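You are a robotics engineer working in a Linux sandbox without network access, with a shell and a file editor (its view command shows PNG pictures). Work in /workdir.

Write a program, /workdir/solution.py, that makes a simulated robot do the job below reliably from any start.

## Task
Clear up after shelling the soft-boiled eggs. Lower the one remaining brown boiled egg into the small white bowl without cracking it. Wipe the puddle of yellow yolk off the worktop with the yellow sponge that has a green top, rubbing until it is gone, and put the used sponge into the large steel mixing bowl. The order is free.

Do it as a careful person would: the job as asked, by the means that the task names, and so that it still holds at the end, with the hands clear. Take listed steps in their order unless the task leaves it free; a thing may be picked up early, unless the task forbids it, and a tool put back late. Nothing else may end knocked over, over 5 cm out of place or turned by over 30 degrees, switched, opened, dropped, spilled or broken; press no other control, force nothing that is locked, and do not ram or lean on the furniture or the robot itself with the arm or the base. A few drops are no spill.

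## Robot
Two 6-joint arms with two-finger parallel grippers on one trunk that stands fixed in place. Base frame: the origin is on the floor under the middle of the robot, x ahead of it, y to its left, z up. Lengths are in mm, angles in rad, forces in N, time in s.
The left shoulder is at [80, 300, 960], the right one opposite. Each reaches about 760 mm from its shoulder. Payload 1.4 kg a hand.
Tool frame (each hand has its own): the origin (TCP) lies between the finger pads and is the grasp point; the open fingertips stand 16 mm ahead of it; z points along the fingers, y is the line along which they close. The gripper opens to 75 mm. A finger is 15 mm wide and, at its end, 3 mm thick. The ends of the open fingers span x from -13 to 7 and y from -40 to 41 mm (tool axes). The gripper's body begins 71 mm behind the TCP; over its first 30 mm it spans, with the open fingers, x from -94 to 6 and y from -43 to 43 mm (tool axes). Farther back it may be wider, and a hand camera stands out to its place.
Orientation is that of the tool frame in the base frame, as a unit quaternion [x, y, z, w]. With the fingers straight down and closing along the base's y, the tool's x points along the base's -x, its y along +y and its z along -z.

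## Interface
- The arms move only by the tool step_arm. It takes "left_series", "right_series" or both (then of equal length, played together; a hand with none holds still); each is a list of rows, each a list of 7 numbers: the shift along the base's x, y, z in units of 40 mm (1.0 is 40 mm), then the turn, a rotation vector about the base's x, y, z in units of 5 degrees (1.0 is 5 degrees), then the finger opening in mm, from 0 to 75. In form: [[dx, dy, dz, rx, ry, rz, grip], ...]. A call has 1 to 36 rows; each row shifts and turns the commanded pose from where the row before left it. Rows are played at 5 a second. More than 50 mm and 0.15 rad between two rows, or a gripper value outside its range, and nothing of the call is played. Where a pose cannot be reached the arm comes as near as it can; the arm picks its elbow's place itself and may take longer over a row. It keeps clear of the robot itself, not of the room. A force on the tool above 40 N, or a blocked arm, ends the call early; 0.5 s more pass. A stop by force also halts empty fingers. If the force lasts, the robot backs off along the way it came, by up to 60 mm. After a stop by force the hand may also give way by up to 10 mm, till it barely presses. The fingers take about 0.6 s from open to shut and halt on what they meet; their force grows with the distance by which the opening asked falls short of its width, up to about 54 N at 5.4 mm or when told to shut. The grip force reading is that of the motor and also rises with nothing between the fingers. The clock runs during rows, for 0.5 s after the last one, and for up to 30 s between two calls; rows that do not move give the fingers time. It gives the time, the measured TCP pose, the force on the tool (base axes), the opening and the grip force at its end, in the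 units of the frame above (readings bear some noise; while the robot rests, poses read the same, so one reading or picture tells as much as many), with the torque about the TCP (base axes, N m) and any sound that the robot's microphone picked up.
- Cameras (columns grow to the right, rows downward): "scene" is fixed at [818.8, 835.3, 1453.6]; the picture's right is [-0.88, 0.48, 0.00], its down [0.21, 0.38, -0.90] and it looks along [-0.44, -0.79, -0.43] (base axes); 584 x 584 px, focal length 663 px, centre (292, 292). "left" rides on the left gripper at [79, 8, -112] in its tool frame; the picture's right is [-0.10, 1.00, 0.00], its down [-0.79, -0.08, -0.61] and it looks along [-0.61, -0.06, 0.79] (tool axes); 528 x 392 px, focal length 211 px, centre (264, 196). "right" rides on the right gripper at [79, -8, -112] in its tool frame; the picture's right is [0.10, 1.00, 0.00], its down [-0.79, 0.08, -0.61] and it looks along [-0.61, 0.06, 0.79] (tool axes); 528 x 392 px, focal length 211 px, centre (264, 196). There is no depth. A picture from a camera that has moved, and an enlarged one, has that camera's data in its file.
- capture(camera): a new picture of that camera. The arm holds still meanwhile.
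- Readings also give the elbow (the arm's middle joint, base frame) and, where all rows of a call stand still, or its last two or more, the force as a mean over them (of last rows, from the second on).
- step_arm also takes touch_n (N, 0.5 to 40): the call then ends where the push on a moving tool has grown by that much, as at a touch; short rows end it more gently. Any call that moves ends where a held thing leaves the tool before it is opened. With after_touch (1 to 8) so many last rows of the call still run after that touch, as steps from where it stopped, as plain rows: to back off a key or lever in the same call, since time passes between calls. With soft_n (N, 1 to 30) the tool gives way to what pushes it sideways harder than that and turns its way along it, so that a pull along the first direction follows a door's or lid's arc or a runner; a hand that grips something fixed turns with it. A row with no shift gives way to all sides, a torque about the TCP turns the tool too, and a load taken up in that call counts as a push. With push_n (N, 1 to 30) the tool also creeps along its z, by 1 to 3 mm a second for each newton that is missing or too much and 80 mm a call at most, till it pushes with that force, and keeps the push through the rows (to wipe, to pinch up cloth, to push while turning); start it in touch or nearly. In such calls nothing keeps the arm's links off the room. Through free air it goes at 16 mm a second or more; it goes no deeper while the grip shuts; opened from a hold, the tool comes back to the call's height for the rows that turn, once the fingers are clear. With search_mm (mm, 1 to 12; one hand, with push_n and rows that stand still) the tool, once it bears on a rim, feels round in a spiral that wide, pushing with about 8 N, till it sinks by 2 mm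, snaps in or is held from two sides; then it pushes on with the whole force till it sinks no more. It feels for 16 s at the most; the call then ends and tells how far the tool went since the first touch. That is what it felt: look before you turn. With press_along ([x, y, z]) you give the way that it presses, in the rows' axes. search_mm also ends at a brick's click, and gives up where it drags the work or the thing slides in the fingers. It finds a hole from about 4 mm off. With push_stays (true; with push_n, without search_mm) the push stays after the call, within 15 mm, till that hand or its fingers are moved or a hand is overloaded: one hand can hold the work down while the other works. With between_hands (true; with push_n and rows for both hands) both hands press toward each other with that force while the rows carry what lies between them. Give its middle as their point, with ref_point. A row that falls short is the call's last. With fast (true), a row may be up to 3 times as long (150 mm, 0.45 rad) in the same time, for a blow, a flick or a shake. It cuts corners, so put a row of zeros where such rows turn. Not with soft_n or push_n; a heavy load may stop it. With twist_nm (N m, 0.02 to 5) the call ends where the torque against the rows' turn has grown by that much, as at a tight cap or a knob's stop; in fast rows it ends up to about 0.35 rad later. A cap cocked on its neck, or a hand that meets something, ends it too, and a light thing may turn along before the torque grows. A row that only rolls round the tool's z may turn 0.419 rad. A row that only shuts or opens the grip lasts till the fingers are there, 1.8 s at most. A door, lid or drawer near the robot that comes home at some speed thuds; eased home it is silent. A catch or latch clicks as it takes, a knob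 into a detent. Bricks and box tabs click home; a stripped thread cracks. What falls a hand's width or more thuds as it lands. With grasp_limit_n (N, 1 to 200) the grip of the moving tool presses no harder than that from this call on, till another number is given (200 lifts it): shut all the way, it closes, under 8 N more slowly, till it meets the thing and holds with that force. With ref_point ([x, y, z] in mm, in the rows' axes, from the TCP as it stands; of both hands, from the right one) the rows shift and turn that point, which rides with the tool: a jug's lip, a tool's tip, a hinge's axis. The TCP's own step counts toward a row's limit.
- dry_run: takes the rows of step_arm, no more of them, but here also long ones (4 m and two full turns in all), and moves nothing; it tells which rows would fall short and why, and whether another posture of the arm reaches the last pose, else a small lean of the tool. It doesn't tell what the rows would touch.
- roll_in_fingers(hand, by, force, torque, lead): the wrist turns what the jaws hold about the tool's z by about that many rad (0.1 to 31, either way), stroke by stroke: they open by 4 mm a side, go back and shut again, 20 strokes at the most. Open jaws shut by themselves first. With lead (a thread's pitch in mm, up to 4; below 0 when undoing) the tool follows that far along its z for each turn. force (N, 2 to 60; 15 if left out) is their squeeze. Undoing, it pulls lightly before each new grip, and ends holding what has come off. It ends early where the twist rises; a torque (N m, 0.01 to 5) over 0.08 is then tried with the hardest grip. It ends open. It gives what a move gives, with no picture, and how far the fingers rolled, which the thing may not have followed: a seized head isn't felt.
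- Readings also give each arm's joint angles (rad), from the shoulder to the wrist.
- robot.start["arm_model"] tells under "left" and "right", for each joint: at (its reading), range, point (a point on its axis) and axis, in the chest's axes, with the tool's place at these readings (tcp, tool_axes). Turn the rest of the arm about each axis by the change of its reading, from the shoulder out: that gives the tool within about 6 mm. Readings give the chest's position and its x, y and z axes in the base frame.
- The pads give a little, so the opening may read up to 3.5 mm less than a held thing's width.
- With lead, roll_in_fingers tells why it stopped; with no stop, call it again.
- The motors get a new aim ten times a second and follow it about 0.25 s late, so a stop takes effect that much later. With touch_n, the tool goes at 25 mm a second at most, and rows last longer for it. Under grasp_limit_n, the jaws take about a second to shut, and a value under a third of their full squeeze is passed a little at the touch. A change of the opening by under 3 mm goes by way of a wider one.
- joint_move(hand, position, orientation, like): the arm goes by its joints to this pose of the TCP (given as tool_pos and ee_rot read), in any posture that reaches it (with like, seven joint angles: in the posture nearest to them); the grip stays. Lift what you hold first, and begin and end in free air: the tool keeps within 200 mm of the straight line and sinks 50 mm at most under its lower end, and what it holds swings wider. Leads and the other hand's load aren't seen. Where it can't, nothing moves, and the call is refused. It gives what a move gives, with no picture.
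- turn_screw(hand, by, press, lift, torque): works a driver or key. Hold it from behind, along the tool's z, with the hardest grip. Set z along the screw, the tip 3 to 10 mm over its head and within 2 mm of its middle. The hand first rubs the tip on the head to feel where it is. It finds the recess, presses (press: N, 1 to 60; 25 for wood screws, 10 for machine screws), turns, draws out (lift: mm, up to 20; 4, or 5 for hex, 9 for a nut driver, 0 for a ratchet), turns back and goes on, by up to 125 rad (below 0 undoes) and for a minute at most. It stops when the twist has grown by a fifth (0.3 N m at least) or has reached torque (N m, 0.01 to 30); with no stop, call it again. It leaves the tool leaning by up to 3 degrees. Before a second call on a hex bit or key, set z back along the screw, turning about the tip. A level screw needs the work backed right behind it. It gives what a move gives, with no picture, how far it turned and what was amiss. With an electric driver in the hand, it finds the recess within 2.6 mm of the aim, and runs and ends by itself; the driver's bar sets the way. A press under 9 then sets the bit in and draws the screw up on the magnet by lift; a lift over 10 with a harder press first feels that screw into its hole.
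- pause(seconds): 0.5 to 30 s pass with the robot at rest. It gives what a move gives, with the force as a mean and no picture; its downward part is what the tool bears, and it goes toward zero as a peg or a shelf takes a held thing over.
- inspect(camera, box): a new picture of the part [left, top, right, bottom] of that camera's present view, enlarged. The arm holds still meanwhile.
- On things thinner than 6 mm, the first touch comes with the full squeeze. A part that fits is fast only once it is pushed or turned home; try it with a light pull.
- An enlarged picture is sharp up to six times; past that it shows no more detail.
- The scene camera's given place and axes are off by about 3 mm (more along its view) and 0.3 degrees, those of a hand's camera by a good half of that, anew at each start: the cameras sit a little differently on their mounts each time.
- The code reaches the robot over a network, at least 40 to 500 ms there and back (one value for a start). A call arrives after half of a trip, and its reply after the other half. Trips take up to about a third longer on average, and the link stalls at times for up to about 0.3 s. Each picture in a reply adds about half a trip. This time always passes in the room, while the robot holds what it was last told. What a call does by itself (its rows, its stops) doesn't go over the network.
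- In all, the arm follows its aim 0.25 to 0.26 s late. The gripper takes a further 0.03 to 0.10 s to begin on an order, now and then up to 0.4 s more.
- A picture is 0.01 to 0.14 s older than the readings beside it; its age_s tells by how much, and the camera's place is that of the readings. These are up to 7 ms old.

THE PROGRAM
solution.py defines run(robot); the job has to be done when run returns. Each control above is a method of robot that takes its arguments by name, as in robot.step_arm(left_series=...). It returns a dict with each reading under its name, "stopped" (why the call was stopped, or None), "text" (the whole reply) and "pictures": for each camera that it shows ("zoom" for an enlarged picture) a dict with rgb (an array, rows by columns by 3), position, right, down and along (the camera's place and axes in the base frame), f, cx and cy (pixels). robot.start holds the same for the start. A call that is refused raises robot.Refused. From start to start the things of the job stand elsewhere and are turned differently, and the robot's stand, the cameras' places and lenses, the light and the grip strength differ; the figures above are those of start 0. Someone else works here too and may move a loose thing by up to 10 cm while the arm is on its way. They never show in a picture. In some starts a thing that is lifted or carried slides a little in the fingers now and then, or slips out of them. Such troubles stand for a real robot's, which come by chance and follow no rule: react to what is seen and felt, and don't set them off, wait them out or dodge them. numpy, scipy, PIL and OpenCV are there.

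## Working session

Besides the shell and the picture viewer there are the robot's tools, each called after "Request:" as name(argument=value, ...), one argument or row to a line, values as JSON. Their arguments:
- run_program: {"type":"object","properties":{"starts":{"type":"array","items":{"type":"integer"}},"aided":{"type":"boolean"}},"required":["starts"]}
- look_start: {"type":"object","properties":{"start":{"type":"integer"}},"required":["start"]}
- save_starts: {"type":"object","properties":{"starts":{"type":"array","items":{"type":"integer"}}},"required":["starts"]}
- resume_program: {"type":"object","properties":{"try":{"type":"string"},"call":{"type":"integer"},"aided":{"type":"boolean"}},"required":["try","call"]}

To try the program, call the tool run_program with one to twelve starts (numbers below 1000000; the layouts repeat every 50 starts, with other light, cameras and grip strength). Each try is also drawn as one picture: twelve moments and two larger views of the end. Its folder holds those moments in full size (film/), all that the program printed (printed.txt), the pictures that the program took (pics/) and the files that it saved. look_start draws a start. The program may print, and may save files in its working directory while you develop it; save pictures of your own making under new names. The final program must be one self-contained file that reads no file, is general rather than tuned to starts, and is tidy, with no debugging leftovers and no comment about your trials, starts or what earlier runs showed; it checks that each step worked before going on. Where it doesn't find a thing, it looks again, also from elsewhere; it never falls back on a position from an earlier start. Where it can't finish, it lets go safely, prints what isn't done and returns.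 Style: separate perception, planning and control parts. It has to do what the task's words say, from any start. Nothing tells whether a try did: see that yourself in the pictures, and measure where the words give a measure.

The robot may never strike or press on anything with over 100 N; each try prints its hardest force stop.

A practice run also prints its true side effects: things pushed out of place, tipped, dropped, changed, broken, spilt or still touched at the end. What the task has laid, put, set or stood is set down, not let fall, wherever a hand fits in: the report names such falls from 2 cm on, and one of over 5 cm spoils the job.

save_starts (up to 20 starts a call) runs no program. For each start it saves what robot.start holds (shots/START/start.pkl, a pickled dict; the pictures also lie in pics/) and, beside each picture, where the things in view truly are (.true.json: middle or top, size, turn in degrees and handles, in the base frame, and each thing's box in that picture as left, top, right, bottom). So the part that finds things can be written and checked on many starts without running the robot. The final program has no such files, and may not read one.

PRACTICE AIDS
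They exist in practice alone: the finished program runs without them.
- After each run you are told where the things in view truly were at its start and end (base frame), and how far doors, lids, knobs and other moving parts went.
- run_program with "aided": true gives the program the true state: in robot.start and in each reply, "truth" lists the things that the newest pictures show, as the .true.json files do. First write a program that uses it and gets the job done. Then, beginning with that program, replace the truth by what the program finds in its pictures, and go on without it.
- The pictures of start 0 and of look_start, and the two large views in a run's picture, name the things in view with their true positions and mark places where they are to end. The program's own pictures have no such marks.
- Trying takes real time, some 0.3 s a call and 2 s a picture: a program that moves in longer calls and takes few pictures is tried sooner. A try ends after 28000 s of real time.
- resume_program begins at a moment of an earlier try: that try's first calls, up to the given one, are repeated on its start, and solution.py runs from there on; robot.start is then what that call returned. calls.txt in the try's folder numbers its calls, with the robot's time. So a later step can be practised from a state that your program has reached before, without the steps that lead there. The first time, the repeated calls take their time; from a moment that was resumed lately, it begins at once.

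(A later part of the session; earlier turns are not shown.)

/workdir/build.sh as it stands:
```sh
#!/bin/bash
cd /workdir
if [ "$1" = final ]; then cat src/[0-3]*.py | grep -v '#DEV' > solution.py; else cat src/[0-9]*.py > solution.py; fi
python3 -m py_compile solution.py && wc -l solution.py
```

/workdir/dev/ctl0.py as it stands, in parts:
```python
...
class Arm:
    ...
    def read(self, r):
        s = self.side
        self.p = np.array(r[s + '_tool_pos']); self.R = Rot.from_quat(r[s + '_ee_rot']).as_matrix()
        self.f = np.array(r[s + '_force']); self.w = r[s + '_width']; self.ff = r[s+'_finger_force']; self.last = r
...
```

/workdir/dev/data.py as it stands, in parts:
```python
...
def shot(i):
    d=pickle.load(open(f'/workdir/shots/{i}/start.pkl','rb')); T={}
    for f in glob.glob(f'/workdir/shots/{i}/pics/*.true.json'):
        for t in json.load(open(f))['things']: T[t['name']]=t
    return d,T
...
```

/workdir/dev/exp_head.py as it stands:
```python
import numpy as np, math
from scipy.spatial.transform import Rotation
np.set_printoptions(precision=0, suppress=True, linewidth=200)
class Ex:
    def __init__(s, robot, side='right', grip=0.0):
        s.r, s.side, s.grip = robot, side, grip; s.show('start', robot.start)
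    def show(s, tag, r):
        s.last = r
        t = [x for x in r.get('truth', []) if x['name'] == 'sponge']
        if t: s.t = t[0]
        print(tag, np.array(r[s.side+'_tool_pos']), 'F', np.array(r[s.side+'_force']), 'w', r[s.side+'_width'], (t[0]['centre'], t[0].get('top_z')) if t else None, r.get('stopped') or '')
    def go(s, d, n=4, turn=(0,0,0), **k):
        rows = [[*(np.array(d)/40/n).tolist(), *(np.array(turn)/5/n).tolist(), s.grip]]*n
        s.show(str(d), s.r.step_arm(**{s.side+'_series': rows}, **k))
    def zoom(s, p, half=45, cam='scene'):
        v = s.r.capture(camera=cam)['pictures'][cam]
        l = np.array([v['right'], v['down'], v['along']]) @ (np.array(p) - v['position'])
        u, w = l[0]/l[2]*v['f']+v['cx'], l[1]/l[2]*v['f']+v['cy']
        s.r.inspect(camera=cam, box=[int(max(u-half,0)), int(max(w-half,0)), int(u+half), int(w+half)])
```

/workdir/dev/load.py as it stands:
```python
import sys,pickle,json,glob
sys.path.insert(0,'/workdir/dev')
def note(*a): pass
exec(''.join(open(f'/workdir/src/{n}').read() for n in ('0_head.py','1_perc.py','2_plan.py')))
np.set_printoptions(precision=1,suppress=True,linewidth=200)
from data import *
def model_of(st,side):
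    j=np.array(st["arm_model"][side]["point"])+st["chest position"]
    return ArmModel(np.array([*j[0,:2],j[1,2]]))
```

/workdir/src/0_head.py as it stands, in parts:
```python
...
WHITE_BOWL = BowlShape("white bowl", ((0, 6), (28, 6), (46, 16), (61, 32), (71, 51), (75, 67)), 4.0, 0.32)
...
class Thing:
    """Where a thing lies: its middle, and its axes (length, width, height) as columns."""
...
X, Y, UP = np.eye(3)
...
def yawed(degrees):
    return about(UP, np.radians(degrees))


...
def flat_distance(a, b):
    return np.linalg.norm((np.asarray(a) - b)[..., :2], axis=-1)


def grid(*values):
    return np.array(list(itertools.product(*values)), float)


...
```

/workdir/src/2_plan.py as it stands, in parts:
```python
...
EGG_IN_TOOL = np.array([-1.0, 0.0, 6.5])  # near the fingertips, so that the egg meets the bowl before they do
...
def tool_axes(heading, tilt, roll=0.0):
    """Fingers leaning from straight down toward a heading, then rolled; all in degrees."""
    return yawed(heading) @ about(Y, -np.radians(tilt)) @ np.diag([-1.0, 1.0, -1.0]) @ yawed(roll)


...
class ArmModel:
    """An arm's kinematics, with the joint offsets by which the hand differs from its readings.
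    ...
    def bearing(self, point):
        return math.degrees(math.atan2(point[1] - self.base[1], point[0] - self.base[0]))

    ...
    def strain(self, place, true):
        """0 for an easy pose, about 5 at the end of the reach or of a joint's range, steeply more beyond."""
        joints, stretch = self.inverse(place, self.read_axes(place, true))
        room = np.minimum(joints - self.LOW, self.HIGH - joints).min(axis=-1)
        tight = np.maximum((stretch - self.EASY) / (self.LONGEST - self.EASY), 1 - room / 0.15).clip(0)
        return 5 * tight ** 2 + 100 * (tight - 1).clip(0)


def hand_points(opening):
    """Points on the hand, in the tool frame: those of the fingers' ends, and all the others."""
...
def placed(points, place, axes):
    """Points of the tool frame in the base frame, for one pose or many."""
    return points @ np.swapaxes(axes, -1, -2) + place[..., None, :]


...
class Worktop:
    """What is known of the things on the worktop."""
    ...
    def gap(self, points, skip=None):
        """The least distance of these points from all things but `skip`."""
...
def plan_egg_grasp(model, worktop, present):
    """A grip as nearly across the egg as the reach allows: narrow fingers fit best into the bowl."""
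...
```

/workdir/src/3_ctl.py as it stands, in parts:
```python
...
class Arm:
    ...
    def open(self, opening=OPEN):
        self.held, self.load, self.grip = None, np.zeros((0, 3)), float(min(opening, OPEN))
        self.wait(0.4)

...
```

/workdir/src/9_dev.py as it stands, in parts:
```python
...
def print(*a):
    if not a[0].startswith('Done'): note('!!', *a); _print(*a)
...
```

Request:
resume_program(
  try="017_start13",
  call=57,
  aided=true,
)

```text
start 13: the program ran to its end; ended at 105 s after 12 calls; force stops 0; side effects: sponge is still touched; sponge was laid on the spill, not wiped over it; picture: runs/020_start13/film.png
truly, at the start (base frame, mm): boiled egg middle [460.0, 237.0, 920.0], turned -70.0 degrees; cereal bowl middle [469.0, 421.0, 934.0], turned -165.0 degrees; sponge middle [581.0, 11.0, 916.0]; steel mixing bowl middle [486.0, -224.0, 950.0], turned -8.0 degrees; back left burner knob middle [669.0, 197.0, 916.0], turned to 0.0 degrees (shut 0.0, open 150.0); front left burner knob middle [669.0, 131.0, 916.0], turned to 0.0 degrees (shut 0.0, open 150.0); middle burner knob middle [669.0, 65.0, 916.0], turned to 0.0 degrees (shut 0.0, open 150.0)
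truly, at the end (base frame, mm): boiled egg middle [481.0, 428.0, 928.0], turned 4.0 degrees; cereal bowl middle [469.0, 421.0, 934.0], turned -165.0 degrees; sponge middle [445.0, 9.0, 1030.0]; steel mixing bowl middle [486.0, -224.0, 950.0], turned -8.0 degrees; front right burner knob middle [669.0, -1.0, 916.0], turned to 0.0 degrees (shut 0.0, open 150.0); middle burner knob middle [669.0, 65.0, 916.0], turned to 0.0 degrees (shut 0.0, open 150.0); back right burner knob middle [669.0, -67.0, 916.0], turned to 0.0 degrees (shut 0.0, open 150.0); front left burner knob middle [669.0, 131.0, 916.0], turned to 0.0 degrees (shut 0.0, open 150.0); back left burner knob middle [669.0, 197.0, 916.0], turned to 0.0 degrees (shut 0.0, open 150.0); top wide unit pan drawer middle [686.0, -35.0, 775.0], slid to 0.0 (shut 0.0, open 660.0); medium burner cap middle [800.0, -141.0, 935.0], turned -90.0 degrees; medium burner crown middle [800.0, -140.0, 926.0], turned -90.0 degrees
truly, parts that move: back left burner knob turns from 0 (shut) to 150 (open) degrees: 0 at the start, 0 to 0 on the way, 0 at the end; front left burner knob turns from 0 (shut) to 150 (open) degrees: 0 at the start, 0 to 0 on the way, 0 at the end; middle burner knob turns from 0 (shut) to 150 (open) degrees: 0 at the start, 0 to 0 on the way, 0 at the end; front right burner knob turns from 0 (shut) to 150 (open) degrees: 0 at the start, 0 to 0 on the way, 0 at the end; back right burner knob turns from 0 (shut) to 150 (open) degrees: 0 at the start, 0 to 0 on the way, 0 at the end; top wide unit pan drawer slides from 0 (shut) to 660 (open) mm: 0 at the start, 0 to 0 on the way, 0 at the end
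start [581.  17. 940.] F [-4. -2.  0.] w 35.9 ([582.0, 14.0, 918.0], 936.0) 
(0, 0, -6) [587.  20. 946.] F [-6. -3.  2.] w 5.4 ([588.0, 14.0, 921.0], 945.0) 
[-35.   0.  35.] [567.  13. 956.] F [11.  5. -0.] w 2.7 ([572.0, 4.0, 926.0], 949.0) 
[-10.   0.  10.] [562.  11. 963.] F [14.  5. -3.] w 2.7 ([568.0, 3.0, 931.0], 954.0) 
[-10.   0.  10.] [557.  10. 969.] F [15.  5. -4.] w 2.7 ([565.0, 1.0, 936.0], 960.0) 
[-10.   0.  10.] [553.   9. 974.] F [16.  5. -7.] w 2.7 ([562.0, 0.0, 939.0], 964.0) 
[-10.   0.  10.] [548.   8. 978.] F [21.  7. -8.] w 2.7 ([558.0, -1.0, 943.0], 968.0) 
[-10.   0.  10.] [542.   7. 982.] F [ 20.   5. -10.] w 2.7 ([555.0, -2.0, 946.0], 972.0) 
[-10.   0.  10.] [539.   6. 986.] F [ 16.   4. -14.] w 3.0 ([553.0, -2.0, 949.0], 976.0) 
[-10.   0.  10.] [534.   6. 991.] F [ 27.   9. -12.] w 3.0 ([549.0, -3.0, 953.0], 980.0) 
[-10.   0.  10.] [ 463.   17. 1055.] F [4. 2. 2.] w 2.7 ([465.0, 12.0, 1027.0], 1052.0) 
[-10.   0.  10.] [ 455.   16. 1052.] F [7. 4. 2.] w 2.7 ([457.0, 8.0, 1022.0], 1048.0) 
[-10.   0.  10.] [ 443.   16. 1059.] F [-2. -2. -2.] w 2.7 ([445.0, 9.0, 1030.0], 1057.0)
```

```bash
cd /workdir; cat dev/exp_head.py > solution.py; cat >> solution.py <<'E'
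def run(robot):
    e = Ex(robot)
    e.go((0,0,-6), 2, grasp_limit_n=50)
    d = np.array([-0.45,-0.7,0.55])
    e.go(d*50, 6)
    for i in range(9):
        e.go(d*15, 3)
E
```

```text
(no output)
```

Request:
resume_program(
  try="017_start13",
  call=57,
  aided=true,
)

```text
start 13: the program ran to its end; ended at 104 s after 11 calls; force stops 0; side effects: mixing bowl was pushed out of place; sponge is still touched; sponge was laid on the spill, not wiped over it; picture: runs/021_start13/film.png
truly, at the start (base frame, mm): boiled egg middle [460.0, 237.0, 920.0], turned -70.0 degrees; cereal bowl middle [469.0, 421.0, 934.0], turned -165.0 degrees; sponge middle [581.0, 11.0, 916.0]; steel mixing bowl middle [486.0, -224.0, 950.0], turned -8.0 degrees; back left burner knob middle [669.0, 197.0, 916.0], turned to 0.0 degrees (shut 0.0, open 150.0); front left burner knob middle [669.0, 131.0, 916.0], turned to 0.0 degrees (shut 0.0, open 150.0); middle burner knob middle [669.0, 65.0, 916.0], turned to 0.0 degrees (shut 0.0, open 150.0)
truly, at the end (base frame, mm): boiled egg middle [481.0, 428.0, 928.0], turned 4.0 degrees; cereal bowl middle [469.0, 421.0, 934.0], turned -165.0 degrees; sponge middle [501.0, -112.0, 997.0]; steel mixing bowl middle [472.0, -264.0, 951.0], turned 26.0 degrees; back right burner knob middle [669.0, -67.0, 916.0], turned to 0.0 degrees (shut 0.0, open 150.0); front right burner knob middle [669.0, -1.0, 916.0], turned to 0.0 degrees (shut 0.0, open 150.0); middle burner knob middle [669.0, 65.0, 916.0], turned to 0.0 degrees (shut 0.0, open 150.0); front left burner knob middle [669.0, 131.0, 916.0], turned to 0.0 degrees (shut 0.0, open 150.0); medium burner cap middle [800.0, -141.0, 935.0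], turned -90.0 degrees; medium burner crown middle [800.0, -140.0, 926.0], turned -90.0 degrees; top wide unit pan drawer middle [686.0, -35.0, 775.0], slid to 0.0 (shut 0.0, open 660.0); back left burner knob middle [669.0, 197.0, 916.0], turned to 0.0 degrees (shut 0.0, open 150.0); slotted spoon middle [820.0, -340.0, 912.0], turned 0.0 degrees; right pan support middle [907.0, -143.0, 927.0], turned -90.0 degrees; small saucepan middle [839.0, 56.0, 996.0], turned -175.0 degrees; wok burner cap middle [904.0, 64.0, 932.0], turned -90.0 degrees
truly, parts that move: back left burner knob turns from 0 (shut) to 150 (open) degrees: 0 at the start, 0 to 0 on the way, 0 at the end; front left burner knob turns from 0 (shut) to 150 (open) degrees: 0 at the start, 0 to 0 on the way, 0 at the end; middle burner knob turns from 0 (shut) to 150 (open) degrees: 0 at the start, 0 to 0 on the way, 0 at the end; front right burner knob turns from 0 (shut) to 150 (open) degrees: 0 at the start, 0 to 0 on the way, 0 at the end; back right burner knob turns from 0 (shut) to 150 (open) degrees: 0 at the start, 0 to 0 on the way, 0 at the end; top wide unit pan drawer slides from 0 (shut) to 660 (open) mm: 0 at the start, 0 to 0 on the way, 0 at the end
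start [581.  17. 940.] F [-4. -2.  0.] w 35.9 ([582.0, 14.0, 918.0], 936.0) 
(0, 0, -6) [587.  20. 946.] F [-6. -3.  2.] w 5.4 ([588.0, 14.0, 921.0], 945.0) 
[-22. -35.  28.] [573.  -7. 954.] F [16. 10.  1.] w 2.7 ([576.0, -9.0, 923.0], 947.0) 
[ -7. -10.   8.] [570. -13. 960.] F [10.  7. -4.] w 2.7 ([573.0, -15.0, 928.0], 953.0) 
[ -7. -10.   8.] [567. -20. 964.] F [12.  8. -5.] w 2.7 ([571.0, -20.0, 931.0], 958.0) 
[ -7. -10.   8.] [564. -27. 969.] F [19. 12. -6.] w 2.7 ([570.0, -25.0, 936.0], 963.0) 
[ -7. -10.   8.] [560. -32. 973.] F [19. 13. -8.] w 2.7 ([567.0, -29.0, 939.0], 967.0) 
[ -7. -10.   8.] [556. -36. 977.] F [21. 15. -9.] w 2.7 ([565.0, -32.0, 942.0], 971.0) 
[ -7. -10.   8.] [552. -43. 981.] F [ 23.  18. -12.] w 2.7 ([561.0, -37.0, 945.0], 974.0) 
[ -7. -10.   8.] [ 514.  -90. 1018.] F [1. 0. 2.] w 2.7 ([515.0, -95.0, 990.0], 1016.0) 
[ -7. -10.   8.] [ 507. -101. 1017.] F [4. 2. 1.] w 2.7 ([507.0, -106.0, 989.0], 1015.0) 
[ -7. -10.   8.] [ 502. -108. 1026.] F [4. 2. 1.] w 2.7 ([501.0, -112.0, 997.0], 1023.0)
```

```bash
cd /workdir; ./build.sh; cat dev/ed.py; cat > nudges.py <<'E'
import sys,glob,re,numpy as np
num=lambda s:np.array([float(x) for x in re.findall(r'-?\d+\.?\d*',s)])
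for r in sys.argv[1:]:
  for d in sorted(glob.glob(f'runs/{r}_start*'),key=lambda d:int(d.split('start')[1])):
    try: L=open(d+'/log.txt').read().split('\n')
    except: continue
    n=0
    for i,l in enumerate(L):
        if l.startswith('nudge ') and n<4:
            n+=1
            B=[x for x in L[i+1:i+10] if 'nudge' in x and ' r ' in x]
            if len(B)<7: continue
            tr=lambda x:(num(x.split('|')[1])[:4]) if '|' in x else np.zeros(4)
            lag=lambda x:num(x.split('lag')[1])[:3]
            a,b=tr(B[0]),tr(B[-1]); dd=b-a; dd[3]=(dd[3]+90)%180-90
            print(d[5:],l[6:],'| lag',lag(B[2])[2],lag(B[3])[2],lag(B[4]),'moved',dd)
E
python3 nudges.py 014 017; grep -h 'r pick_up<attempt' runs/01[47]_start*/log.txt | sed 's/.*lag/lag/' | cut -c1-32 | paste - - - -
```

```text
1556 solution.py
def sub(f, a, b):
    f='/workdir/src/'+f; s=open(f).read(); assert s.count(a)==1,(f,s.count(a),a); open(f,'w').write(s.replace(a,b))
def between(f, a, b, new):
    f='/workdir/src/'+f; s=open(f).read(); assert s.count(a)==1,(f,s.count(a),a); i=s.index(a); j=s.index(b,i+1) if b else len(s); open(f,'w').write(s[:i]+new+s[j:])
H,PE,PL,C,DV='0_head.py','1_perc.py','2_plan.py','3_ctl.py','9_dev.py'
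014_start6 7.60 (55, 80) -15.00 [-127.8  -40.     0. ] 0.00 | lag 6.0 -10.0 [ -8.  -2. -10.] moved [-135.  -36.    0.   -4.]
014_start9 3.33 (44, 0) -15.00 [-28.3   0.    0. ] 45.00 | lag 8.0 -8.0 [-10.  -5. -10.] moved [-27.   0.   0.  44.]
014_start10 3.57 (52, 0) 30.00 [-0.  0.  0.] -60.00 | lag 6.0 -14.0 [ -6.  -2. -18.] moved [ 11.   0.   0. -58.]
014_start11 3.75 (44, 0) -15.00 [-27.7   0.    0. ] 45.00 | lag 4.0 -11.0 [ -8.  -3. -14.] moved [-24.   6.   0.  44.]
014_start13 3.26 (44, 0) 0.00 [-29.8   0.    0. ] -30.00 | lag 6.0 -6.0 [-9.  0. -8.] moved [ -6.   8.  -8. -11.]
014_start13 3.18 (44, 0) 0.00 [-29.5   0.    0. ] -30.00 | lag 16.0 4.0 [-9.  1.  4.] moved [ -6.   8.  -8. -10.]
014_start13 4.44 (52, 0) 0.00 [-31.9   0.    0. ] -45.00 | lag 7.0 2.0 [-6.  1.  0.] moved [ -8.   8.  -4. -11.]
014_start13 3.58 (52, 0) 0.00 [-30.1   0.    0. ] -30.00 | lag 3.0 -6.0 [-15.  -3.  -8.] moved [ -6.   8.  -8. -10.]
014_start14 6.62 (52, 0) -45.00 [-0. 40.  0.] 60.00 | lag 0.0 -16.0 [ -8.   1. -22.] moved [13. 44.  0. 59.]
017_start13 2.37 (44, 0) 0.00 [-0.  0.  0.] -15.00 | lag 6.0 -7.0 [-2. -1. -9.] moved [-1.  3.  0. -3.]
017_start13 3.13 (44, 0) 0.00 [-33.6   0.    0. ] -30.00 | lag 4.0 -8.0 [-9.  0. -8.] moved [-3.  5. -1. -8.]
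017_start13 2.19 (44, 0) 0.00 [-0.  0.  0.] -15.00 | lag 3.0 -9.0 [ -2.  -1. -11.] moved [ 0.  2.  0. -1.]
017_start13 2.19 (44, 0) 0.00 [-0.  0.  0.] -15.00 | lag 3.0 -9.0 [ -2.  -1. -11.] moved [0. 0. 0. 0.]
017_start18 1.72 (25, 0) 0.00 [-0. 40.  0.] -15.00 | lag -3.0 -13.0 [ -6.   9. -14.] moved [  5.  37.   0. -16.]
017_start23 3.37 (52, 0) 15.00 [-0.  0.  0.] -60.00 | lag 2.0 -15.0 [ -5.   1. -14.] moved [  5.   1.   0. -57.]
017_start24 11.05 (52, 0) 0.00 [-82.2   0.    0. ] 30.00 | lag -8.0 -18.0 [ 0. -1.  5.] moved [ 0. -1.  4.  1.]
017_start24 11.35 (52, 0) 0.00 [-84.   0.   0.] 30.00 | lag -7.0 -14.0 [ 0. -1.  7.] moved [ 1.  0.  1. -1.]
017_start24 11.37 (52, 0) 0.00 [-84.   0.   0.] 30.00 | lag -7.0 -14.0 [-2. -2.  5.] moved [-1.  0. -1.  0.]
017_start24 11.03 (52, 0) 0.00 [-83.7   0.    0. ] 30.00 | lag -7.0 -13.0 [-1. -2.  6.] moved [0. 0. 0. 1.]
017_start25 1.81 (25, 0) 0.00 [-25.3  40.    0. ] 0.00 | lag 5.0 -8.0 [-10.   7.  -9.] moved [-21.  40.   0.   0.]
017_start26 7.57 (44, 0) -45.00 [-53.3   0.    0. ] 60.00 | lag 7.0 -7.0 [-11.  -4.  -9.] moved [-47.   6.   0.  59.]
lag [-3 -4  8] F8 w32.0 6.2 | [6	lag [-2  1 12] F5 w41.0 5.1 | [ 	lag [ 0  1 -2] F1 w39.5 5.9 | [ 	lag [-7 -4 12] F10 w30.0 5.9 | [
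lag [-5 -4 33] F19 w47.2 6.1 | [	lag [-8 -6 14] F11 w27.0 5.0 | [	lag [-6 -5 21] F9 w38.9 5.8 | [5	lag [-6 -2 32] F10 w45.1 5.5 | [
lag [-9 -2 26] F13 w31.3 6.3 | [	lag [-7 -5 21] F13 w40.2 4.6 | [	lag [-6 -4 20] F16 w38.9 4.9 | [	lag [-3  2 10] F10 w45.2 6.1 | [
lag [1 0 6] F3 w42.2 5.8 | [ 381	lag [-2  0  6] F4 w37.4 6.5 | [ 	lag [0 0 9] F10 w46.4 4.0 | [568	lag [ 1 -3 12] F3 w37.2 5.2 | [ 
lag [-1  1 12] F2 w41.6 6.0 | [ 	lag [-8 -5 18] F11 w33.5 5.4 | [	lag [-8 -5 12] F5 w31.1 6.7 | [5	lag [-7 -1 26] F8 w39.2 8.1 | [5
lag [-11  -3  16] F9 w32.4 9.0 |	lag [ 1 -1  7] F2 w38.7 5.5 | [3	lag [-3  1  6] F6 w39.6 6.3 | [ 	lag [-1  1 13] F2 w35.1 5.4 | [ 
lag [ 0  0 12] F3 w37.2 5.2 | [5	lag [ 1  2 10] F3 w37.4 5.2 | [4	lag [ 0  0 12] F4 w39.4 5.4 | [5	lag [-1  3  9] F2 w41.3 5.5 | [4
lag [ 0  1 11] F2 w36.5 5.5 | [ 			
```

```bash
cd /workdir; cut -c1-170 runs/017_start24/log.txt | grep -v 'likeness' | sed -n '1,62p'
```

```text
white bowl 0.54 0.19
  see white bowl scene [552.1 306.4 900. ] err [  1.1 -12.6]
2 l shift<get_ready 4 [276.5 300.  883.8] h-3 t2 lag [-2  0  1] F5 w75.0 0.1 | [560 187 920] y-70  tool [-288  -99  -39] 
5 l travel<park 12 [ 276.8  356.5 1061.3] h15 t14 lag [1 2 2] F3 w75.0 0.1 | [560 187 920] y-70  tool [-188 -237  193] 
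steel bowl 0.47 0.00
  see steel bowl scene [ 555.6 -348.6  900. ] err [-0.4 -4.6]
7 r shift<get_ready 4 [ 274.5 -300.6  883.8] h3 t1 lag [0 0 0] F2 w75.0 0.1 | [684 -62 921] y-46 940.0 tool [-422  218  -29] 
10 r travel<park 12 [ 276.3 -360.4 1059.7] h-15 t15 lag [1 2 3] F2 w75.0 0.1 | [684 -62 921] y-46 940.0 tool [-274  392  213] 
white bowl 0.52 0.19
  see egg locate [559.7 177.6 920.2] 113 err [-0.3 -9.4  0.2] 3
egg grasp -52.00 23.00 9.61
MOVED cereal bowl [551.0, 319.0, 934.0] [588.0, 272.0, 934.0]
17 l travel<hover 26 [ 544.5  212.4 1033.3] h-65 t28 lag [-1 -3 -3] F6 w75.0 0.1 | [560 187 920] y-70  tool [ 25 -10 114] 
  view 0 hover offsets [-0.6 -0.5 -1.5  1.2]
!! Setback: the egg is no longer in view
19 l wait<open<recover 2 [ 544.6  212.4 1033.3] h-65 t28 lag [-1 -3 -3] F5 w75.0 0.1 | [560 187 920] y-70  tool [ 25 -11 114] 
20 l recover<succeeds 3 [ 544.   213.5 1033.6] h-65 t28 lag [ 0 -1  0] F5 w75.0 0.0 | [560 187 920] y-70  tool [ 24 -11 115] 
white bowl 0.49 0.19
  see white bowl scene [589.6 260.9 900. ] err [  1.6 -11.1]
  see egg locate [560.8 178.4 919.2] 105 err [ 0.8 -8.6 -0.8] -5
egg grasp 72.00 44.00 30.67
28 l travel<hover 33 [ 545.2  114.9 1022.6] h58 t46 lag [ 2 -2 -2] F7 w75.0 0.0 | [560 187 920] y-70  tool [ 14  53 114] 
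  view 1 hover offsets [ 0.8 -0.3 -1.3  2.8]
  see egg stage 0 [554.7 179.8 925.1] 107 err [-5.3 -7.2  5.1] -3
egg grasp 76.00 44.00 22.70
31 l reach<hover 7 [560.2 143.2 969.5] h62 t45 lag [ 1  2 -2] F4 w75.0 0.1 | [560 187 920] y-70  tool [ 4 28 60] 
  view 2 hover offsets [ 0.8 -0.3 -1.3  2.8]
  see egg stage 1 [556.6 183.4 922.9] 104 err [-3.4 -3.6  2.9] -6
egg grasp 76.00 44.00 25.70
33 l reach<hover 4 [561.  149.2 964.6] h63 t45 lag [2 3 0] F4 w75.0 0.1 | [560 187 920] y-70  tool [ 5 24 53] 
  view 3 hover offsets [ 0.8 -0.3 -1.3  2.8]
  see egg stage 1 [557.  183.7 922.7] 101 err [-3.  -3.3  2.7] -9
egg grasp 76.00 44.00 25.84
34 l reach<hover 4 [562.8 151.5 967.1] h63 t45 lag [1 3 0] F2 w75.0 0.1 | [560 187 920] y-70  tool [ 9 25 53] 
  view 4 hover offsets [ 0.8 -0.3 -1.3  2.8]
  see egg stage 1 [556.9 183.4 923. ] 102 err [-3.1 -3.6  3. ] -8
egg grasp 76.00 44.00 25.67
36 l reach<hover 4 [562.  151.9 968.2] h62 t45 lag [ 1  1 -1] F3 w75.0 0.1 | [560 187 920] y-70  tool [10 24 54] 
  view 5 hover offsets [ 0.8 -0.3 -1.3  2.8]
  see egg stage 1 [557.3 185.  922.1] 105 err [-2.7 -2.   2.1] -5
egg grasp 76.00 44.00 27.27
38 l reach<hover 4 [561.3 152.  961.1] h63 t45 lag [2 1 4] F5 w75.0 0.0 | [560 187 920] y-70  tool [ 5 22 49] 
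  view 6 hover offsets [ 0.8 -0.3 -1.3  2.8]
  see egg stage 1 [557.1 184.3 922.3] 103 err [-2.9 -2.7  2.3] -7
egg grasp 76.00 44.00 26.42
40 l reach<hover 4 [562.5 151.7 969.1] h63 t45 lag [1 2 0] F9 w75.0 0.0 | [560 187 920] y-70  tool [10 25 54] 
  view 7 hover offsets [ 0.8 -0.3 -1.3  2.8]
  see egg stage 1 [557.1 184.1 922.7] 103 err [-2.9 -2.9  2.7] -7
egg grasp 76.00 44.00 26.38
42 l reach<hover 4 [561.9 151.5 966.4] h63 t45 lag [2 1 1] F11 w75.0 0.0 | [560 187 920] y-70  tool [ 8 24 53] 
  view 8 hover offsets [ 0.8 -0.3 -1.3  2.8]
  see egg stage 1 [557.  184.3 922.2] 103 err [-3.  -2.7  2.2] -7
egg grasp 76.00 44.00 26.35
44 l reach<hover 4 [563.1 151.1 971.3] h63 t45 lag [ 0  2 -4] F7 w75.0 0.1 | [560 187 920] y-70  tool [12 27 56] 
  view 9 hover offsets [ 0.8 -0.3 -1.3  2.8]
  see egg stage 1 [557.3 184.2 922.3] 105 err [-2.7 -2.8  2.3] -5
egg grasp 76.00 44.00 26.86
46 l reach<hover 4 [562.8 150.3 965.1] h63 t45 lag [ 1  2 -2] F3 w75.0 0.1 | [560 187 920] y-70  tool [ 7 25 52] 
  view 10 hover offsets [ 0.8 -0.3 -1.3  2.8]
  see egg stage 1 [556.8 182.8 922.7] 103 err [-3.2 -4.2  2.7] -7
egg grasp 76.00 44.00 25.40
48 l reach<hover 4 [562.2 150.5 968.8] h63 t45 lag [ 1  2 -4] F6 w75.0 0.1 | [560 187 920] y-70  tool [ 9 25 55] 
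```

```bash
cd /workdir; cat dev/data.py | head -30; cat > dev/eggnear.py <<'E'
exec(open('/workdir/dev/load.py').read())
m=ArmModel(np.array([80,300,960.]))
st=pickle.load(open('/workdir/shots/24/start.pkl','rb')); m=model_of(st,'left'); print(m.base)
def best(egg,foot,rolls,opening):
    w=Worktop(); w.egg=egg; w.bowls[WHITE_BOWL]=foot
    swing,tilt,roll=grid(np.arange(-80,81,8),np.arange(8,55,4),rolls).T
    axes=tool_axes(m.bearing(egg.centre)+swing,tilt,roll)
    place=egg.centre-axes@EGG_IN_TOOL
    ok=(m.strain(place,axes)<5)&(np.abs(axes[:,2,1])<0.22)
    swing,tilt,roll,axes,place=[a[ok] for a in (swing,tilt,roll,axes,place)]
    g=w.gap(placed(np.vstack(hand_points(opening)),place,axes),egg)
    sight=w.gap(placed(np.outer(np.linspace(0.25,1,6),(79,0,-112)),place,axes),egg)
    g=np.minimum(g,sight-10)
    i=g.argmax(); return f'{g[i]:4.0f}({swing[i]:3.0f},{tilt[i]:2.0f},{roll[i]:3.0f})'
for e in ([560,187],[450,200],[640,150]):
    egg=Thing(np.array([*e,921.]),yawed(110))
    for d in (89,100,115):
      for rolls,op in (([0],75),(np.arange(-90,91,10),75)):
        print(e,d,len(rolls),' '.join(best(egg,np.array([*e,900.])+yawed(a)[:,0]*d,rolls,op) for a in (45,72,100,130)))
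E
python3 dev/eggnear.py
```

```text
import pickle, json, glob, numpy as np, cv2, math
def shot(i):
    d=pickle.load(open(f'/workdir/shots/{i}/start.pkl','rb')); T={}
    for f in glob.glob(f'/workdir/shots/{i}/pics/*.true.json'):
        for t in json.load(open(f))['things']: T[t['name']]=t
    return d,T
def loadpic(f):
    c=json.load(open(f[:-4]+'.json')); c={k:(np.array(v) if isinstance(v,list) else v) for k,v in c.items()}
    c['rgb']=cv2.imread(f)[:,:,::-1].copy(); return c
def spyaw(t):
    c = np.array(t['corners']); a, b = c[0]-c[1], c[2]-c[1]
    d = a if np.linalg.norm(a[:2]) > np.linalg.norm(b[:2]) else b
    return math.degrees(math.atan2(d[1], d[0]))
[ 60.1 299.9 960.1]
[560, 187] 89 1   10( 56,32,  0)    3( 72,32,  0)  -16( 72,32,  0)  -18(  0,16,  0)
[560, 187] 89 19   11( 40,32,-20)    9( 72,40,-20)    1( 72,20,-40)  -15( -8, 8, 70)
[560, 187] 100 1   20( 56,32,  0)   13( 72,32,  0)   -6( 72,32,  0)  -15(  8,16,  0)
[560, 187] 100 19   21( 64,52, 10)   19( 72,40,-20)    8( 72,20,-40)   -6( 16,12, 90)
[560, 187] 115 1   34( 56,36,  0)   27( 72,36,  0)    8( 72,36,  0)   -2( 72,52,  0)
[560, 187] 115 19   35( 64,52, 10)   33( 72,40,-20)   19( 72,36,-20)    2(  0, 8, 80)
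[450, 200] 89 1    9( 56,32,  0)    7( 80,32,  0)  -11( 80,28,  0)  -15(-72, 8,  0)
[450, 200] 89 19   10( 64,52, 10)   11( 80,48,-10)    1( 80,24,-30)  -10( 80,12, 90)
[450, 200] 100 1   19( 56,32,  0)   17( 80,32,  0)   -2( 80,32,  0)  -10(-72, 8,  0)
[450, 200] 100 19   20( 40,32,-20)   21( 80,48,-10)   10( 80,24,-30)   -1( 80,12, 80)
[450, 200] 115 1   33( 56,36,  0)   31( 80,36,  0)   12( 80,36,  0)    1(-72, 8,  0)
[450, 200] 115 19   34( 64,52, 10)   35( 80,48,-10)   23( 80,36,-20)   13( 80,12, 80)
[640, 150] 89 1    3( 48,48,  0)  -15( 48,48,  0)  -28( 48,48,  0)  -29(  8,36,  0)
[640, 150] 89 19    9( 56,52,-10)   -6( 56,52,-10)  -21( -8,36, 20)  -22( 24,40, 20)
[640, 150] 100 1   13( 48,48,  0)   -5( 48,48,  0)  -17( 48,48,  0)  -20(  8,36,  0)
[640, 150] 100 19   19( 56,52,-10)    4( 56,52,-10)  -12( 56,52,-10)  -19( 24,40, 20)
[640, 150] 115 1   27( 48,48,  0)    9( 48,48,  0)   -2( 48,48,  0)  -11( 48,52,  0)
[640, 150] 115 19   33( 56,52,-10)   18( 56,52,-10)    3( 56,52,-10)   -9( 24,40, 20)
```

```bash
cd /workdir; cat > dev/dists.py <<'E'
exec(open('/workdir/dev/load.py').read())
out=[]
for s in range(40):
    st,T=shot(s); c=lambda n:np.array(T[n]['centre']) if n in T else np.full(3,np.nan)
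    e,b,sp,sb=c('boiled egg'),c('cereal bowl'),c('sponge'),c('steel mixing bowl')
    m=model_of(st,'left'); w=Worktop(); w.egg=Thing(e+UP,yawed(110)); w.bowls[WHITE_BOWL]=b*(1,1,0)+UP*900
    (p,a),cost=plan_egg_grasp(m,w,tool_axes(15,15))
    print(s,'egg',e[:2],'d',int(flat_distance(e,b)),'dir',int(math.degrees(math.atan2(*(b-e)[1::-1]))),'cost %.1f strain %.1f gap %.0f'%(cost,m.strain(p,a),w.gap(placed(np.vstack(hand_points(75)),p,a),w.egg)),'| sponge-steel',np.round(flat_distance(sp,sb)))
E
python3 dev/dists.py; python3 - <<'E'
import glob,re,numpy as np
num=lambda s:np.array([float(x) for x in re.findall(r'-?\d+\.?\d*',s)])
for f in sorted(glob.glob('/workdir/runs/01[0-7]_start*/log.txt')):
    last={}
    for l in open(f):
        m=re.match(r'(\d+) ([lr]) (\S+)',l)
        if m and '|' in l:
            p=num(l.split('|')[1])[:3]; w=float(re.search(r' w([\d.]+)',l).group(1))
            if m[2] in last and w>70 and last[m[2]][1]>70 and np.linalg.norm(p-last[m[2]][0])>15 and 'set_down' not in l: print(f[14:-8],m[1],m[2],m[3],last[m[2]][0],p)
            last[m[2]]=(p,w)
E
```

```text
0 egg [460. 237.] d 169 dir 67 cost 3.0 strain 0.0 gap 30 | sponge-steel 219.0
1 egg [560. 187.] d 201 dir 75 cost 2.6 strain 0.0 gap 56 | sponge-steel 274.0
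2 egg [660. 187.] d 239 dir 84 cost 5.3 strain 0.0 gap 78 | sponge-steel 379.0
3 egg [460. 137.] d 213 dir 80 cost 2.2 strain 0.0 gap 54 | sponge-steel 217.0
4 egg [460. 187.] d 207 dir 80 cost 2.5 strain 0.0 gap 54 | sponge-steel 313.0
5 egg [510. 137.] d 255 dir 80 cost 2.3 strain 0.0 gap 81 | sponge-steel 235.0
6 egg [610. 137.] d 177 dir 64 cost 3.7 strain 0.0 gap 30 | sponge-steel 285.0
7 egg [560. 187.] d 252 dir 87 cost 2.6 strain 0.0 gap 69 | sponge-steel 257.0
8 egg [610. 137.] d 172 dir 97 cost 5.7 strain 0.2 gap 22 | sponge-steel 234.0
9 egg [560.  87.] d 250 dir 96 cost 2.3 strain 0.0 gap 38 | sponge-steel 276.0
10 egg [560. 187.] d 204 dir 98 cost 2.8 strain 0.0 gap 30 | sponge-steel 309.0
11 egg [560.  87.] d 183 dir 96 cost 3.2 strain 0.0 gap 36 | sponge-steel 292.0
12 egg [560.  87.] d 193 dir 99 cost 3.2 strain 0.0 gap 35 | sponge-steel 219.0
13 egg [460. 237.] d 184 dir 87 cost 2.8 strain 0.0 gap 33 | sponge-steel 253.0
14 egg [560. 287.] d 189 dir 102 cost 3.7 strain 0.0 gap 30 | sponge-steel 236.0
15 egg [460. 137.] d 159 dir 83 cost 2.6 strain 0.0 gap 34 | sponge-steel 246.0
16 egg [610. 137.] d 270 dir 79 cost 3.3 strain 0.0 gap 114 | sponge-steel 276.0
17 egg [560. 187.] d 239 dir 81 cost 2.6 strain 0.0 gap 74 | sponge-steel 288.0
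18 egg [460. 237.] d 241 dir 87 cost 2.8 strain 0.0 gap 60 | sponge-steel 203.0
19 egg [610. 137.] d 276 dir 78 cost 3.3 strain 0.0 gap 120 | sponge-steel 274.0
20 egg [560.  87.] d 239 dir 97 cost 2.4 strain 0.0 gap 34 | sponge-steel 216.0
21 egg [410. 187.] d 213 dir 67 cost 2.4 strain 0.0 gap 66 | sponge-steel 334.0
22 egg [560. 187.] d 163 dir 98 cost 4.1 strain 0.0 gap 27 | sponge-steel 306.0
23 egg [510. 187.] d 203 dir 81 cost 2.5 strain 0.0 gap 43 | sponge-steel 254.0
24 egg [560. 187.] d 132 dir 93 cost 7.2 strain 1.7 gap 20 | sponge-steel 310.0
25 egg [460. 237.] d 169 dir 71 cost 2.9 strain 0.0 gap 30 | sponge-steel 194.0
26 egg [560.  87.] d 184 dir 96 cost 3.2 strain 0.0 gap 36 | sponge-steel 215.0
27 egg [410. 137.] d 161 dir 99 cost 2.5 strain 0.0 gap 34 | sponge-steel 264.0
28 egg [460. 187.] d 221 dir 76 cost 2.5 strain 0.0 gap 73 | sponge-steel 252.0
29 egg [460. 187.] d 207 dir 83 cost 2.5 strain 0.0 gap 47 | sponge-steel 303.0
30 egg [560. 187.] d 172 dir 74 cost 2.7 strain 0.0 gap 31 | sponge-steel 288.0
31 egg [560.  87.] d 202 dir 88 cost 2.5 strain 0.1 gap 39 | sponge-steel 299.0
32 egg [460.  87.] d 247 dir 70 cost 2.0 strain 0.0 gap 97 | sponge-steel 218.0
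33 egg [610. 137.] d 218 dir 87 cost 3.3 strain 0.0 gap 59 | sponge-steel 244.0
34 egg [560. 187.] d 252 dir 77 cost 2.6 strain 0.0 gap 92 | sponge-steel 340.0
35 egg [560.  87.] d 169 dir 82 cost 3.4 strain 0.1 gap 25 | sponge-steel 301.0
36 egg [510. 137.] d 236 dir 81 cost 2.3 strain 0.0 gap 65 | sponge-steel 249.0
37 egg [460. 187.] d 166 dir 73 cost 2.6 strain 0.0 gap 31 | sponge-steel 294.0
38 egg [560. 187.] d 187 dir 74 cost 2.6 strain 0.0 gap 44 | sponge-steel 241.0
39 egg [560. 187.] d 260 dir 80 cost 2.6 strain 0.0 gap 93 | sponge-steel 332.0
```

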